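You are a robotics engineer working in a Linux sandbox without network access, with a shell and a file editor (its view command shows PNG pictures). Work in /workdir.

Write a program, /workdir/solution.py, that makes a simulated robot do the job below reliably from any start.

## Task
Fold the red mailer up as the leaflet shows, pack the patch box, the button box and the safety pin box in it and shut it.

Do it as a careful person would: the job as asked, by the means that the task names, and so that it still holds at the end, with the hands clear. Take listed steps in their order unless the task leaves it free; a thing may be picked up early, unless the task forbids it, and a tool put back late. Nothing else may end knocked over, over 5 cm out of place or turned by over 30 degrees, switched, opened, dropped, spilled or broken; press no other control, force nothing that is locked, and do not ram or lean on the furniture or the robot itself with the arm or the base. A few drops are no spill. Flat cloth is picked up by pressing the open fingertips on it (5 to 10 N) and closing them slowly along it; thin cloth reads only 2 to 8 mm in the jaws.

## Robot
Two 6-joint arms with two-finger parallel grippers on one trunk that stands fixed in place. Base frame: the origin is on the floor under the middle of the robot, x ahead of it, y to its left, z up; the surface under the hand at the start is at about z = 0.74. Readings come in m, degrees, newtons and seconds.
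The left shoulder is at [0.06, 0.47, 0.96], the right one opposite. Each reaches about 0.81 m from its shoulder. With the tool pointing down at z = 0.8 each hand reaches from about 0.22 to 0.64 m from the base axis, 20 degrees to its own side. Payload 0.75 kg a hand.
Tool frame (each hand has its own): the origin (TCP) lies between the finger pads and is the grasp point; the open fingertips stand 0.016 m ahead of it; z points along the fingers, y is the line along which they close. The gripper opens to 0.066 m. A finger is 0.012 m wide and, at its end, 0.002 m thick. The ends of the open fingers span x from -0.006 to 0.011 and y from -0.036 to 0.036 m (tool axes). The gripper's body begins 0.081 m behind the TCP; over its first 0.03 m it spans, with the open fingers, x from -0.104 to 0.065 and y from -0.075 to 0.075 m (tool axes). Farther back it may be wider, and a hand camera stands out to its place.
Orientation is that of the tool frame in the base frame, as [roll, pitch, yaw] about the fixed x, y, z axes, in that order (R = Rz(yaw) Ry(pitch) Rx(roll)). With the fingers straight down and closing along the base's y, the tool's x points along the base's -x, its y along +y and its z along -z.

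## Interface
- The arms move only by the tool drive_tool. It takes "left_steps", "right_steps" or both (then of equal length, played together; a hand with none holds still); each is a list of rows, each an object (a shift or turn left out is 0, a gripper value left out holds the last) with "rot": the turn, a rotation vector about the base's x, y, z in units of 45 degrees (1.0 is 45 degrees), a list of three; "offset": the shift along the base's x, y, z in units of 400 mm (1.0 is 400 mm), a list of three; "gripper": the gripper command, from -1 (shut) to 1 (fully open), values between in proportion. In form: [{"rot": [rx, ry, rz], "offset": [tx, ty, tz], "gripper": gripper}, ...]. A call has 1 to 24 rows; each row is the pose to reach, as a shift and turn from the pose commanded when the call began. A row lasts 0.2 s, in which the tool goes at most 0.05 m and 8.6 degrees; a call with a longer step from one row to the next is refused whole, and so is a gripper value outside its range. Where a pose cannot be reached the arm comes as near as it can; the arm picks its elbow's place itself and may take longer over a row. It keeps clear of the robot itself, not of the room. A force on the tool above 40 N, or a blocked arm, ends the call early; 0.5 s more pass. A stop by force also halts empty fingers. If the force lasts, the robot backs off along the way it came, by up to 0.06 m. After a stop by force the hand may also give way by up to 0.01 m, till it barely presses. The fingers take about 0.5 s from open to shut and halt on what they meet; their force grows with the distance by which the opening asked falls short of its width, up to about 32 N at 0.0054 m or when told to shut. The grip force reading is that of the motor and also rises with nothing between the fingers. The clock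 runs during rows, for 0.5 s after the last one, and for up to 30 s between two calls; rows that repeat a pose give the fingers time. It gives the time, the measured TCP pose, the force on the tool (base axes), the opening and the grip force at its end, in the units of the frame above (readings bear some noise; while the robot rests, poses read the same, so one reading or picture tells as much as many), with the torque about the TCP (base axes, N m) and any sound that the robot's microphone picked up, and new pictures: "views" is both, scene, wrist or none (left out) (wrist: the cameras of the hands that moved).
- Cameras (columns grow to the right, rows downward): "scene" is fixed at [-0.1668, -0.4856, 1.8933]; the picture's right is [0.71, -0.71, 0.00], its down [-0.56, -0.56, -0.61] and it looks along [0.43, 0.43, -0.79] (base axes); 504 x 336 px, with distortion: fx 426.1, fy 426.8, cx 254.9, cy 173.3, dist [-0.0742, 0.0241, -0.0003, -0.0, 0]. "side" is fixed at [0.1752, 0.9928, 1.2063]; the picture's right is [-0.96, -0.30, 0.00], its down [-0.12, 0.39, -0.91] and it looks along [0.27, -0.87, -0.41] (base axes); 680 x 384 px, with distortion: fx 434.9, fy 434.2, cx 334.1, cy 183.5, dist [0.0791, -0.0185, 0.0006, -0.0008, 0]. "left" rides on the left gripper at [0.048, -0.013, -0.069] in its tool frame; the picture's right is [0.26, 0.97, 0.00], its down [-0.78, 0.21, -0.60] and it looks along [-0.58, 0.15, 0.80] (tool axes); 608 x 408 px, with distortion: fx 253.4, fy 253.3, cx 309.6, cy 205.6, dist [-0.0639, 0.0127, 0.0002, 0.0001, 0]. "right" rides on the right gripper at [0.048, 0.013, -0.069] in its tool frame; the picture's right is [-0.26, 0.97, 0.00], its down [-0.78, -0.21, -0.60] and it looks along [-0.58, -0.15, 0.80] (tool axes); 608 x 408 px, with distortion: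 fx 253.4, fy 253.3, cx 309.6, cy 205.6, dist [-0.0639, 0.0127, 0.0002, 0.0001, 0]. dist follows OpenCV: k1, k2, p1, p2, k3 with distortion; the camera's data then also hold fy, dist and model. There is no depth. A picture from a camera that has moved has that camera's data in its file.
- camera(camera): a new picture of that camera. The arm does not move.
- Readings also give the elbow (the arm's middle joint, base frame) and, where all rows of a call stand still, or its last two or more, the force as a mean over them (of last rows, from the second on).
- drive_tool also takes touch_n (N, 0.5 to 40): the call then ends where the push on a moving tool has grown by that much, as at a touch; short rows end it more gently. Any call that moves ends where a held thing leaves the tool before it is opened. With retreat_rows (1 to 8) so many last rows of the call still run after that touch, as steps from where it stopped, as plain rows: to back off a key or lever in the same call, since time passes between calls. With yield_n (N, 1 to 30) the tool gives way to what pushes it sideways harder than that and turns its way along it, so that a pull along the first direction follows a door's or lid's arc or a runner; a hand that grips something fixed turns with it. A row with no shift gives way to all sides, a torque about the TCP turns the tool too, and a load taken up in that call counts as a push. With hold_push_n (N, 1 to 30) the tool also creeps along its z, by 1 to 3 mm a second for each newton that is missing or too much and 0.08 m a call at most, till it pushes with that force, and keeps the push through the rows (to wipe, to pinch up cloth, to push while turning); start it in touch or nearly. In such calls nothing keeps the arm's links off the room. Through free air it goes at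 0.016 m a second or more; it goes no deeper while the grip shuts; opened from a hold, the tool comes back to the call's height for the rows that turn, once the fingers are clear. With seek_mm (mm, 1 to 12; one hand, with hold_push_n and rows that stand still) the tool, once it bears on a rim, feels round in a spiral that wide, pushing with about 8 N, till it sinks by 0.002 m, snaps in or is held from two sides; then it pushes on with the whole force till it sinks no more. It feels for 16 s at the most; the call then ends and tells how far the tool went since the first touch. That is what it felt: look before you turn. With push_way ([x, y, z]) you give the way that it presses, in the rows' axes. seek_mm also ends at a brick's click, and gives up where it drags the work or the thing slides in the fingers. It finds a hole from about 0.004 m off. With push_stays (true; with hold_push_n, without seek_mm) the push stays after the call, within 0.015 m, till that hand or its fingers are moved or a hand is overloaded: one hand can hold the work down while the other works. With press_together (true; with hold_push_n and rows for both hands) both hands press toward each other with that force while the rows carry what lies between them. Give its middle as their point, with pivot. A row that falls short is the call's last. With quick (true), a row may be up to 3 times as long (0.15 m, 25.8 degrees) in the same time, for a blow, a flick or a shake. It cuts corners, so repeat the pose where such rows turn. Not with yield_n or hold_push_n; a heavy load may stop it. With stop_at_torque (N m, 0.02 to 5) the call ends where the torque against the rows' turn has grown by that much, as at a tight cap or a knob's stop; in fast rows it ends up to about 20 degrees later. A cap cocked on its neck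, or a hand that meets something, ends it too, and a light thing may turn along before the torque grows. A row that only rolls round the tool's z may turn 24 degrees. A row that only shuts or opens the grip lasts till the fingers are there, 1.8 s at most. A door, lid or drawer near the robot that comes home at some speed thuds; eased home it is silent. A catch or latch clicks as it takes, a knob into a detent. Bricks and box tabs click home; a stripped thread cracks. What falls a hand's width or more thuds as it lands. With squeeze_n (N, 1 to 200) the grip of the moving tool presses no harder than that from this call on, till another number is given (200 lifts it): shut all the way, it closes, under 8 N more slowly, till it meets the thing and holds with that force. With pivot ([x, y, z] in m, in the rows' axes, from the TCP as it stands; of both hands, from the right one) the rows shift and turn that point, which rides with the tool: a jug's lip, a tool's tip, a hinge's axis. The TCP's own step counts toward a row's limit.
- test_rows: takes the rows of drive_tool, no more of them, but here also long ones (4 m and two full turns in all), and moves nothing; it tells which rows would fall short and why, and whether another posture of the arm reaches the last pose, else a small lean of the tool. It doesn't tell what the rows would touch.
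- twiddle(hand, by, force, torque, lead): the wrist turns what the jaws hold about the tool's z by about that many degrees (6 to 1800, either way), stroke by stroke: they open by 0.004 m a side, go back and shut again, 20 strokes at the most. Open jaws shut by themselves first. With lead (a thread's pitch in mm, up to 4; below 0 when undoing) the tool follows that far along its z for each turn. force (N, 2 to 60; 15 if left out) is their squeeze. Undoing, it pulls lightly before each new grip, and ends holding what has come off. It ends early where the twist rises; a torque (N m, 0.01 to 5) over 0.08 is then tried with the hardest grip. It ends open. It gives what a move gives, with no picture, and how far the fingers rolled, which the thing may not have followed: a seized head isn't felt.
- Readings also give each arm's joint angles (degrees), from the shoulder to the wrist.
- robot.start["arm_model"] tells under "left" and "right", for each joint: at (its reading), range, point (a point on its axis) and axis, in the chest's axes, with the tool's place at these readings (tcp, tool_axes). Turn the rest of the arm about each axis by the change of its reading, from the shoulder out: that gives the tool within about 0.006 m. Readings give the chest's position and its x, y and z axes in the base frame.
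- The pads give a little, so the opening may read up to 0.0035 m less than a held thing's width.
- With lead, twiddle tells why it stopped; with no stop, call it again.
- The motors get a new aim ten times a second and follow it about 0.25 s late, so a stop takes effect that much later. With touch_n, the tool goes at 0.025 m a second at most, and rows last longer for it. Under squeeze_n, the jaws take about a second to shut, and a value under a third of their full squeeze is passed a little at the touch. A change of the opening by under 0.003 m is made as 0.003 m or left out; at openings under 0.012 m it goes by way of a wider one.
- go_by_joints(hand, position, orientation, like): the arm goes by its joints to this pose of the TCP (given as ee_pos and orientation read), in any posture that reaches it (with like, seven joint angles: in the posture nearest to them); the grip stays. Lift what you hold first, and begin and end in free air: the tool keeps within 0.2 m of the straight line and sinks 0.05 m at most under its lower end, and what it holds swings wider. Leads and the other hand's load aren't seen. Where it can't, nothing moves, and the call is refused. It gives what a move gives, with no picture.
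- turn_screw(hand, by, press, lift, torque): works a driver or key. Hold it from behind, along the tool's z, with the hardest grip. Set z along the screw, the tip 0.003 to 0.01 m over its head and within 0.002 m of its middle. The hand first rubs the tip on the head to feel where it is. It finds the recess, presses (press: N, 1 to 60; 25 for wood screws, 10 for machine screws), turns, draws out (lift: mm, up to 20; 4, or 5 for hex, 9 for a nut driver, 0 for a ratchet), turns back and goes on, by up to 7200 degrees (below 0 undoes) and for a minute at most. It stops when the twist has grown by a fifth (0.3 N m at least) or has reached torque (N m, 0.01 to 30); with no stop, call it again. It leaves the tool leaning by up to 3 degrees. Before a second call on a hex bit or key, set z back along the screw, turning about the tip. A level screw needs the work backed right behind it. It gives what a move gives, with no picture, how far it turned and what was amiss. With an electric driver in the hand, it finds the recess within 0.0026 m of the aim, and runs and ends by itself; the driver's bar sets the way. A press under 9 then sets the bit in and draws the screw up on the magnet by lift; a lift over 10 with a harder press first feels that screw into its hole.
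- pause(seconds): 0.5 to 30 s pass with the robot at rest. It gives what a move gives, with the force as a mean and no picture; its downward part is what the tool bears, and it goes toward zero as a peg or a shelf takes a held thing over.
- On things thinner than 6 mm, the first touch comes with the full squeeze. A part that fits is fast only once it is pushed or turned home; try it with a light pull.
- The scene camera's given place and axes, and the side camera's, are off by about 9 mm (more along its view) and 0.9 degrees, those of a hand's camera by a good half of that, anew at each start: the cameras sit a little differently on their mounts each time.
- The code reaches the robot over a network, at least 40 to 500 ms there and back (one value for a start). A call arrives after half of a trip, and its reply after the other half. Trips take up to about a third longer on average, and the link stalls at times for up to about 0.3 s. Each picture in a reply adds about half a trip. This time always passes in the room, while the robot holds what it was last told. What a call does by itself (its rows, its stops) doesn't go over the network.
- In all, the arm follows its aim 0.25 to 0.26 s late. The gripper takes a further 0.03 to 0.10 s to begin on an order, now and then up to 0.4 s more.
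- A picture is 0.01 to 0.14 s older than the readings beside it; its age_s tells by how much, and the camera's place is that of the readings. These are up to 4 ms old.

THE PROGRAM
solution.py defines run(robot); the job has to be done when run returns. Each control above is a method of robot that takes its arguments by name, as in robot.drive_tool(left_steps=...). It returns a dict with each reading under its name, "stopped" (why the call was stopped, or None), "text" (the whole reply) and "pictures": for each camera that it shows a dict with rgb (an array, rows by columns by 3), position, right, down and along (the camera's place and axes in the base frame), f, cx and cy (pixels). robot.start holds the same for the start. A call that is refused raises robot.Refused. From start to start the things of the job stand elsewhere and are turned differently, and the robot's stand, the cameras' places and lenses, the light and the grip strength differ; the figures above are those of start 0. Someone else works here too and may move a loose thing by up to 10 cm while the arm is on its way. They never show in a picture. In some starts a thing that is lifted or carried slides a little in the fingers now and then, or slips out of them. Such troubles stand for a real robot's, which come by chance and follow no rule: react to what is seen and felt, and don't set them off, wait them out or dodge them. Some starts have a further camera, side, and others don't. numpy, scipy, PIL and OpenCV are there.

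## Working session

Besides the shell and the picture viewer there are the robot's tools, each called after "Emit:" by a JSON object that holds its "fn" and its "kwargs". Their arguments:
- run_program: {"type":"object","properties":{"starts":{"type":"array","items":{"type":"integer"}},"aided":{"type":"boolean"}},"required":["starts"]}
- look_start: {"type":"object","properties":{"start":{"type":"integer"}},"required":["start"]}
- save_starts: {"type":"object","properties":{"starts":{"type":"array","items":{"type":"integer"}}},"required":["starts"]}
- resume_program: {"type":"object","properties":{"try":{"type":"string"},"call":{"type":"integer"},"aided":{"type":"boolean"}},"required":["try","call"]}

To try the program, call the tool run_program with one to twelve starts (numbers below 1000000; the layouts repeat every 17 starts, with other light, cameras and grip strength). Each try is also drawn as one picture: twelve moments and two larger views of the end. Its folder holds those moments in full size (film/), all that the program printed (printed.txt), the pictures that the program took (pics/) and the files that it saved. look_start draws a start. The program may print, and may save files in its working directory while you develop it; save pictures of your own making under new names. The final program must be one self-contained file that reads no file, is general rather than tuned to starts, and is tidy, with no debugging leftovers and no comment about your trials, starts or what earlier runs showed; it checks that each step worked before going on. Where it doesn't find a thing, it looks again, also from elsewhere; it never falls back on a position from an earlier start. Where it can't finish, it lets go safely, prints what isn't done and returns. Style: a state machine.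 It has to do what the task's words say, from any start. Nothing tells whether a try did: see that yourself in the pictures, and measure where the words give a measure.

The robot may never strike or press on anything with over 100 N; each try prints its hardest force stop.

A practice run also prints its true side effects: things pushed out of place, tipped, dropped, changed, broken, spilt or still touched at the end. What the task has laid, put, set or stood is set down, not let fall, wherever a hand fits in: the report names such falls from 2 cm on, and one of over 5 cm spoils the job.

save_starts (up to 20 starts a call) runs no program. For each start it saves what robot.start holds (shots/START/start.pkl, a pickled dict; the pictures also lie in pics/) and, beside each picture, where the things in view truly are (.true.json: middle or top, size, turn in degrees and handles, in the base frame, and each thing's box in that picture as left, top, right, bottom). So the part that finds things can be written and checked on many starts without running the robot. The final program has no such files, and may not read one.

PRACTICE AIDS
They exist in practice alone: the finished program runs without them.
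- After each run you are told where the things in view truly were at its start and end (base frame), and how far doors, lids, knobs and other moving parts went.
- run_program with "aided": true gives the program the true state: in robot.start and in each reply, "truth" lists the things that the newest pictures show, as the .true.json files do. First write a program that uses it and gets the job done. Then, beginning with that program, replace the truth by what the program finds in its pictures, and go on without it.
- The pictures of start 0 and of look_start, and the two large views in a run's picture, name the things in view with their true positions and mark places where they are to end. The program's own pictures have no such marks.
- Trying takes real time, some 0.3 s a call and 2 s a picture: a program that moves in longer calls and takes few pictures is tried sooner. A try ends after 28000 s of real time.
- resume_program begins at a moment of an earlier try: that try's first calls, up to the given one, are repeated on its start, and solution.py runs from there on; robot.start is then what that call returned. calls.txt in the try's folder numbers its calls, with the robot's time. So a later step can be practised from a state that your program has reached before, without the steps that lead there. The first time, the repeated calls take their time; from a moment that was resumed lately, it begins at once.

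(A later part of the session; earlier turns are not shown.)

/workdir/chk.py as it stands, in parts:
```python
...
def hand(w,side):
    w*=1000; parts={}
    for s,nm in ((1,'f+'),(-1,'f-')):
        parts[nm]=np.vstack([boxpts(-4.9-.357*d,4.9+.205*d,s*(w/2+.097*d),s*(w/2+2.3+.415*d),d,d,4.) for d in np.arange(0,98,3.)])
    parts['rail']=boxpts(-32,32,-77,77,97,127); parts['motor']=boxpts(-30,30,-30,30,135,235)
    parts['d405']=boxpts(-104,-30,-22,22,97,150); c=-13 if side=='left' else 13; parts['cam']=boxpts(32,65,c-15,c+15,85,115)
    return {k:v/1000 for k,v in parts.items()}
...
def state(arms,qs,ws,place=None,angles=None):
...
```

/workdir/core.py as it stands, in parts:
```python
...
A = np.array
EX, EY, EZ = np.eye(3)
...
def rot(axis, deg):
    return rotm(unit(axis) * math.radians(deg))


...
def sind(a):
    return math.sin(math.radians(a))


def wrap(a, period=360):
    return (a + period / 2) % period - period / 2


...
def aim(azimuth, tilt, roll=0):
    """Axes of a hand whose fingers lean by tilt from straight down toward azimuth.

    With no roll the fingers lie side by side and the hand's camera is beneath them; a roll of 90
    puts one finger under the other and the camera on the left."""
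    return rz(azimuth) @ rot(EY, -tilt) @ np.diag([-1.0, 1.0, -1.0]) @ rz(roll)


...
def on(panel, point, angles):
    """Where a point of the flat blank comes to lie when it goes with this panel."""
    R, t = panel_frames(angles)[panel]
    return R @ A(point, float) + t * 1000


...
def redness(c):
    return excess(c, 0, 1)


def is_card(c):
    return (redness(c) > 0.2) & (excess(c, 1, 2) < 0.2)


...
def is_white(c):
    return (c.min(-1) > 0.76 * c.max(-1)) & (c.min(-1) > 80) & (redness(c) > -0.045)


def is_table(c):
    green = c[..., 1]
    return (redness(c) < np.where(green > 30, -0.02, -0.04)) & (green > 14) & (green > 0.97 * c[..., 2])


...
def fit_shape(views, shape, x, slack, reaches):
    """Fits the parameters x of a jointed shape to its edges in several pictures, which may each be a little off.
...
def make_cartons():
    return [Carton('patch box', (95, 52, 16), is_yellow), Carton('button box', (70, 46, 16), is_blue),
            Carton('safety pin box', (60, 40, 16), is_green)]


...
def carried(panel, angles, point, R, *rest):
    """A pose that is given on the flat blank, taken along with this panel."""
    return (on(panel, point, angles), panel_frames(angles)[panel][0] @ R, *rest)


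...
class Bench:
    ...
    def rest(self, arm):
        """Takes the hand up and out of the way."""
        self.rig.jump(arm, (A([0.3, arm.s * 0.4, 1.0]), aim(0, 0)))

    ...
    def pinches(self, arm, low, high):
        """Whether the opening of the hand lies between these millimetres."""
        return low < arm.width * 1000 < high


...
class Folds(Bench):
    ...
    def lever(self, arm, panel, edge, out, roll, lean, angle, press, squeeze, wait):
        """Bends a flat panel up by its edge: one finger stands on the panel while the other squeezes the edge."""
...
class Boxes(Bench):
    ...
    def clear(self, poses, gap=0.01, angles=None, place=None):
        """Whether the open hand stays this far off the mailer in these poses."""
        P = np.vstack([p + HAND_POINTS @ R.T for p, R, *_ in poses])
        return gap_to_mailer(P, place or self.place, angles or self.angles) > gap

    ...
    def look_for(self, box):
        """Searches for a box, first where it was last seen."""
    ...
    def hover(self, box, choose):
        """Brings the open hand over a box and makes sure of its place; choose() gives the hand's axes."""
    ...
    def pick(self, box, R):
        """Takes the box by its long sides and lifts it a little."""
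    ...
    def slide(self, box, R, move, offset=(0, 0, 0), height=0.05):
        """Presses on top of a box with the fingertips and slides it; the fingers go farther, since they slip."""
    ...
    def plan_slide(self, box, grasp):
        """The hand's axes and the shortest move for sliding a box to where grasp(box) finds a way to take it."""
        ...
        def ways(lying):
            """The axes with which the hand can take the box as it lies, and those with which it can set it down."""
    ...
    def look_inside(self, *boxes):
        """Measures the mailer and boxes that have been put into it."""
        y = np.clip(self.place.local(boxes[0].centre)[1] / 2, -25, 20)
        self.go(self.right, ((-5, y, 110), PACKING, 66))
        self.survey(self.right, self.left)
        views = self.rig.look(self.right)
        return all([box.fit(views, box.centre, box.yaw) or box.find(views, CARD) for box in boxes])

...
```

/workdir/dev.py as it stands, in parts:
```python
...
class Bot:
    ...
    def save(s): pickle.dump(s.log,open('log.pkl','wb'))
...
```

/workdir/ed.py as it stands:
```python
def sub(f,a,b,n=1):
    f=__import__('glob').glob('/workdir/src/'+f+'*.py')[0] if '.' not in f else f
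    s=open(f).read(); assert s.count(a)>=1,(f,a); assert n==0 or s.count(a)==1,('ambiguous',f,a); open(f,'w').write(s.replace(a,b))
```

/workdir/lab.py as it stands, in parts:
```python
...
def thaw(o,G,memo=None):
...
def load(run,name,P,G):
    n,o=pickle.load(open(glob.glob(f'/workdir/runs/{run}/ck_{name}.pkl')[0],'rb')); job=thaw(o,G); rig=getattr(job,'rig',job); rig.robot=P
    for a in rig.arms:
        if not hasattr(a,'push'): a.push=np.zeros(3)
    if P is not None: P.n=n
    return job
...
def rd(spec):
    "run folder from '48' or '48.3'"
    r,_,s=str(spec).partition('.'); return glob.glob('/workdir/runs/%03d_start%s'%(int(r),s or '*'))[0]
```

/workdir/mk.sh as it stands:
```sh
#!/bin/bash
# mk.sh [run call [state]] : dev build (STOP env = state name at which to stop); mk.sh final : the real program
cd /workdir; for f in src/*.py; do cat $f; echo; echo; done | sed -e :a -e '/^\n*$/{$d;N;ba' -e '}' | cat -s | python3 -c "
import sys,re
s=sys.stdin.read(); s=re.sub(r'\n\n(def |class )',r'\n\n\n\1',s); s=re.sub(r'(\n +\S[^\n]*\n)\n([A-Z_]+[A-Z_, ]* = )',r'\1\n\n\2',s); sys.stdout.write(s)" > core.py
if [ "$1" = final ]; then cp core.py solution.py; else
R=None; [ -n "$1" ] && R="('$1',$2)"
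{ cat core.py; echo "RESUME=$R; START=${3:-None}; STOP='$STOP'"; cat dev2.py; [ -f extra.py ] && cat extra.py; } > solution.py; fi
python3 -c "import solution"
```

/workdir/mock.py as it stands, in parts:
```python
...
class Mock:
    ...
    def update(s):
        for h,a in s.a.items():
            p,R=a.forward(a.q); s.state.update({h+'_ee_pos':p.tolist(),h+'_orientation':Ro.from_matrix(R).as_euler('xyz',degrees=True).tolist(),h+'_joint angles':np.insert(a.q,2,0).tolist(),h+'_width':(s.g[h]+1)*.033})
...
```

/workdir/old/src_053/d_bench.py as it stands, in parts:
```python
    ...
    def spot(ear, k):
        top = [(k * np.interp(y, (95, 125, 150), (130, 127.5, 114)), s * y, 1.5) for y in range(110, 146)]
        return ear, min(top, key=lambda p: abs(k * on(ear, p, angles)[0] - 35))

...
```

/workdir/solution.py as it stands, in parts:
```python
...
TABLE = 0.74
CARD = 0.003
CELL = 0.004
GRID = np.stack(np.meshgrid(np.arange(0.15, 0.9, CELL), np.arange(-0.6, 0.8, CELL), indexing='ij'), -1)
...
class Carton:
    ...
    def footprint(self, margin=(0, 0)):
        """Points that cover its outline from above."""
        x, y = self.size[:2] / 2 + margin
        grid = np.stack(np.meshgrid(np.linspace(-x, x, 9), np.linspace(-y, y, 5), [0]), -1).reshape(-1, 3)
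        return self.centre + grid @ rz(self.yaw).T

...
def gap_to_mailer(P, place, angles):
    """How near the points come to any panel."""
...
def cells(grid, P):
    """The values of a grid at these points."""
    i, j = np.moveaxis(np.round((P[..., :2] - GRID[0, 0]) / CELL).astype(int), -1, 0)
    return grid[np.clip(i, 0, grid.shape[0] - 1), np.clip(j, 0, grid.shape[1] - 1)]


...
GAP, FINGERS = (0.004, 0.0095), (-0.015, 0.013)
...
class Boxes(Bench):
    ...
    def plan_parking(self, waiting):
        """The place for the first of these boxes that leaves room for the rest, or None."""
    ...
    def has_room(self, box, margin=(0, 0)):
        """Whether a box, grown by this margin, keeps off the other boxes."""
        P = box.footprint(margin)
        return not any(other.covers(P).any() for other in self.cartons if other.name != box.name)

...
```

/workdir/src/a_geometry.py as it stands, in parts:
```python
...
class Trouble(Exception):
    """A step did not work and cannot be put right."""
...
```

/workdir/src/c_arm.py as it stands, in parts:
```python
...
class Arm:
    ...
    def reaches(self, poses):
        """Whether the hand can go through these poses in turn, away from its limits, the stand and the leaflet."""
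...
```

```bash
cd /workdir; grep trial runs/065_start1/out.txt | sort -s -k2,4 | cut -c1-170
```

```text
trial 0 0 0.4 w62.0 62.0 G10.3 [-90.3   0.9   1.8] -> w52.0 G0.1 front=0.0 [-85.1   0.9   7.5] (0.422 0.187 34) err 3.7 -6.6 -0.2
trial 0 0 0.4 w61.0 61.0 G9.6 [-90.7   0.2   1.8] -> w52.5 G0.1 front=0.0 [-86.2   0.2   7.8] (0.422 0.188 34) err 3.6 -6.6 -0.4
trial 0 0 0.4 w55.0 55.0 G3.4 [-90.4  -0.2   2.5] -> w51.7 G0.0 front=0.0 [-88.9  -0.1   7.8] (0.421 0.188 34) err 3.8 -6.9 0.1
trial 0 0 1.1 w60.0 60.0 G10.0 [-91.5   1.    1.7] -> w51.0 G0.8 front=0.0 [-86.9   1.    7.1] (0.422 0.188 34) err 3.8 -6.7 -0.2
trial 0 0 1.1 w59.5 59.5 G9.3 [-91.5  -0.4   1.8] -> w51.7 G0.4 front=0.0 [-87.9  -0.8   7.4] (0.423 0.188 34) err 3.5 -6.5 -0.2
trial 0 0 1.1 w59.0 59.0 G9.4 [-91.6   0.4   1.8] -> w51.5 G0.2 front=0.0 [-87.7  -0.3   7.6] (0.422 0.188 34) err 3.4 -6.6 -0.2
trial 0 0 1.9 w59.0 59.0 G9.6 [-92.1   1.5   1.2] -> w59.0 G9.6 front=11.7 [-91.7   1.2   8.3] (0.422 0.187 34) err 3.8 -6.7 -0.0
trial 0 0 1.9 w60.0 60.0 G9.4 [-91.6   1.5   1.5] -> w59.5 G9.7 front=11.9 [-90.7   1.1   8.5] (0.422 0.188 34) err 3.4 -6.6 -0.2
trial 0 0 1.9 w61.5 61.5 G9.8 [-91.5   1.8   1.4] -> w51.7 G0.1 front=0.0 [-86.8   1.9   6.8] (0.422 0.188 34) err 3.8 -6.8 -0.3
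trial 1 0 1.1 w60.0 51.2 G10.1 [-91.3   1.3   2. ] -> w51.0 G0.0 front=0.0 [-89.2   1.1   7.5] (0.422 0.188 34) err 3.5 -6.4 -0.2
trial 1 0 1.1 w60.7 52.0 G10.0 [-91.    1.1   1.7] -> w51.7 G0.4 front=0.0 [-86.5   1.3   7.2] (0.422 0.188 34) err 3.7 -6.7 -0.2
trial 1 0 1.1 w60.0 51.7 G9.6 [-91.1   0.8   1.6] -> w51.5 G0.0 front=0.0 [-87.1   0.8   7.4] (0.422 0.188 34) err 3.3 -6.5 0.0
trial 1 0 1.9 w61.2 61.0 G9.4 [-90.8   0.9   1.1] -> w61.0 G9.3 front=12.0 [-90.1   0.5   8.1] (0.422 0.187 34) err 3.6 -6.7 0.0
trial 1 0 1.9 w60.7 60.5 G10.0 [-90.9   0.9   1.3] -> w60.5 G10.0 front=11.9 [-90.4   0.5   8.1] (0.422 0.188 34) err 3.6 -6.8 -0.2
trial 1 0 1.9 w59.7 58.5 G9.0 [-91.4   1.3   1.6] -> w52.2 G0.0 front=0.0 [-89.1   1.    7.1] (0.422 0.188 34) err 3.4 -6.6 -0.3
trial 1 4 1.1 w59.7 53.5 G9.5 [-91.3   0.3   1.9] -> w53.0 G0.1 front=0.0 [-87.8  -0.1   7.6] (0.422 0.188 34) err 3.5 -6.8 -0.2
trial 1 4 1.1 w60.5 52.0 G9.8 [-91.    0.7   1.7] -> w51.5 G0.0 front=0.0 [-86.7   0.8   7.4] (0.422 0.188 34) err 3.6 -6.6 -0.1
trial 1 4 1.1 w60.7 53.5 G10.1 [-91.    0.9   1.8] -> w53.5 G0.1 front=0.0 [-86.9   0.8   7.6] (0.422 0.188 34) err 3.6 -6.8 -0.2
trial 1 4 1.9 w60.2 60.2 G9.7 [-91.5   0.7   1.4] -> w60.0 G9.5 front=12.0 [-90.6   0.7   8.2] (0.422 0.187 34) err 3.5 -6.5 0.0
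trial 1 4 1.9 w60.5 60.5 G9.9 [-91.2   0.8   1.3] -> w60.5 G9.9 front=12.0 [-90.3   0.7   8.2] (0.422 0.188 34) err 3.6 -6.5 -0.2
trial 1 4 1.9 w60.7 60.7 G9.7 [-91.    0.2   1.2] -> w60.7 G10.1 front=12.0 [-90.3   0.1   7.9] (0.421 0.188 34) err 3.7 -6.9 0.1
```

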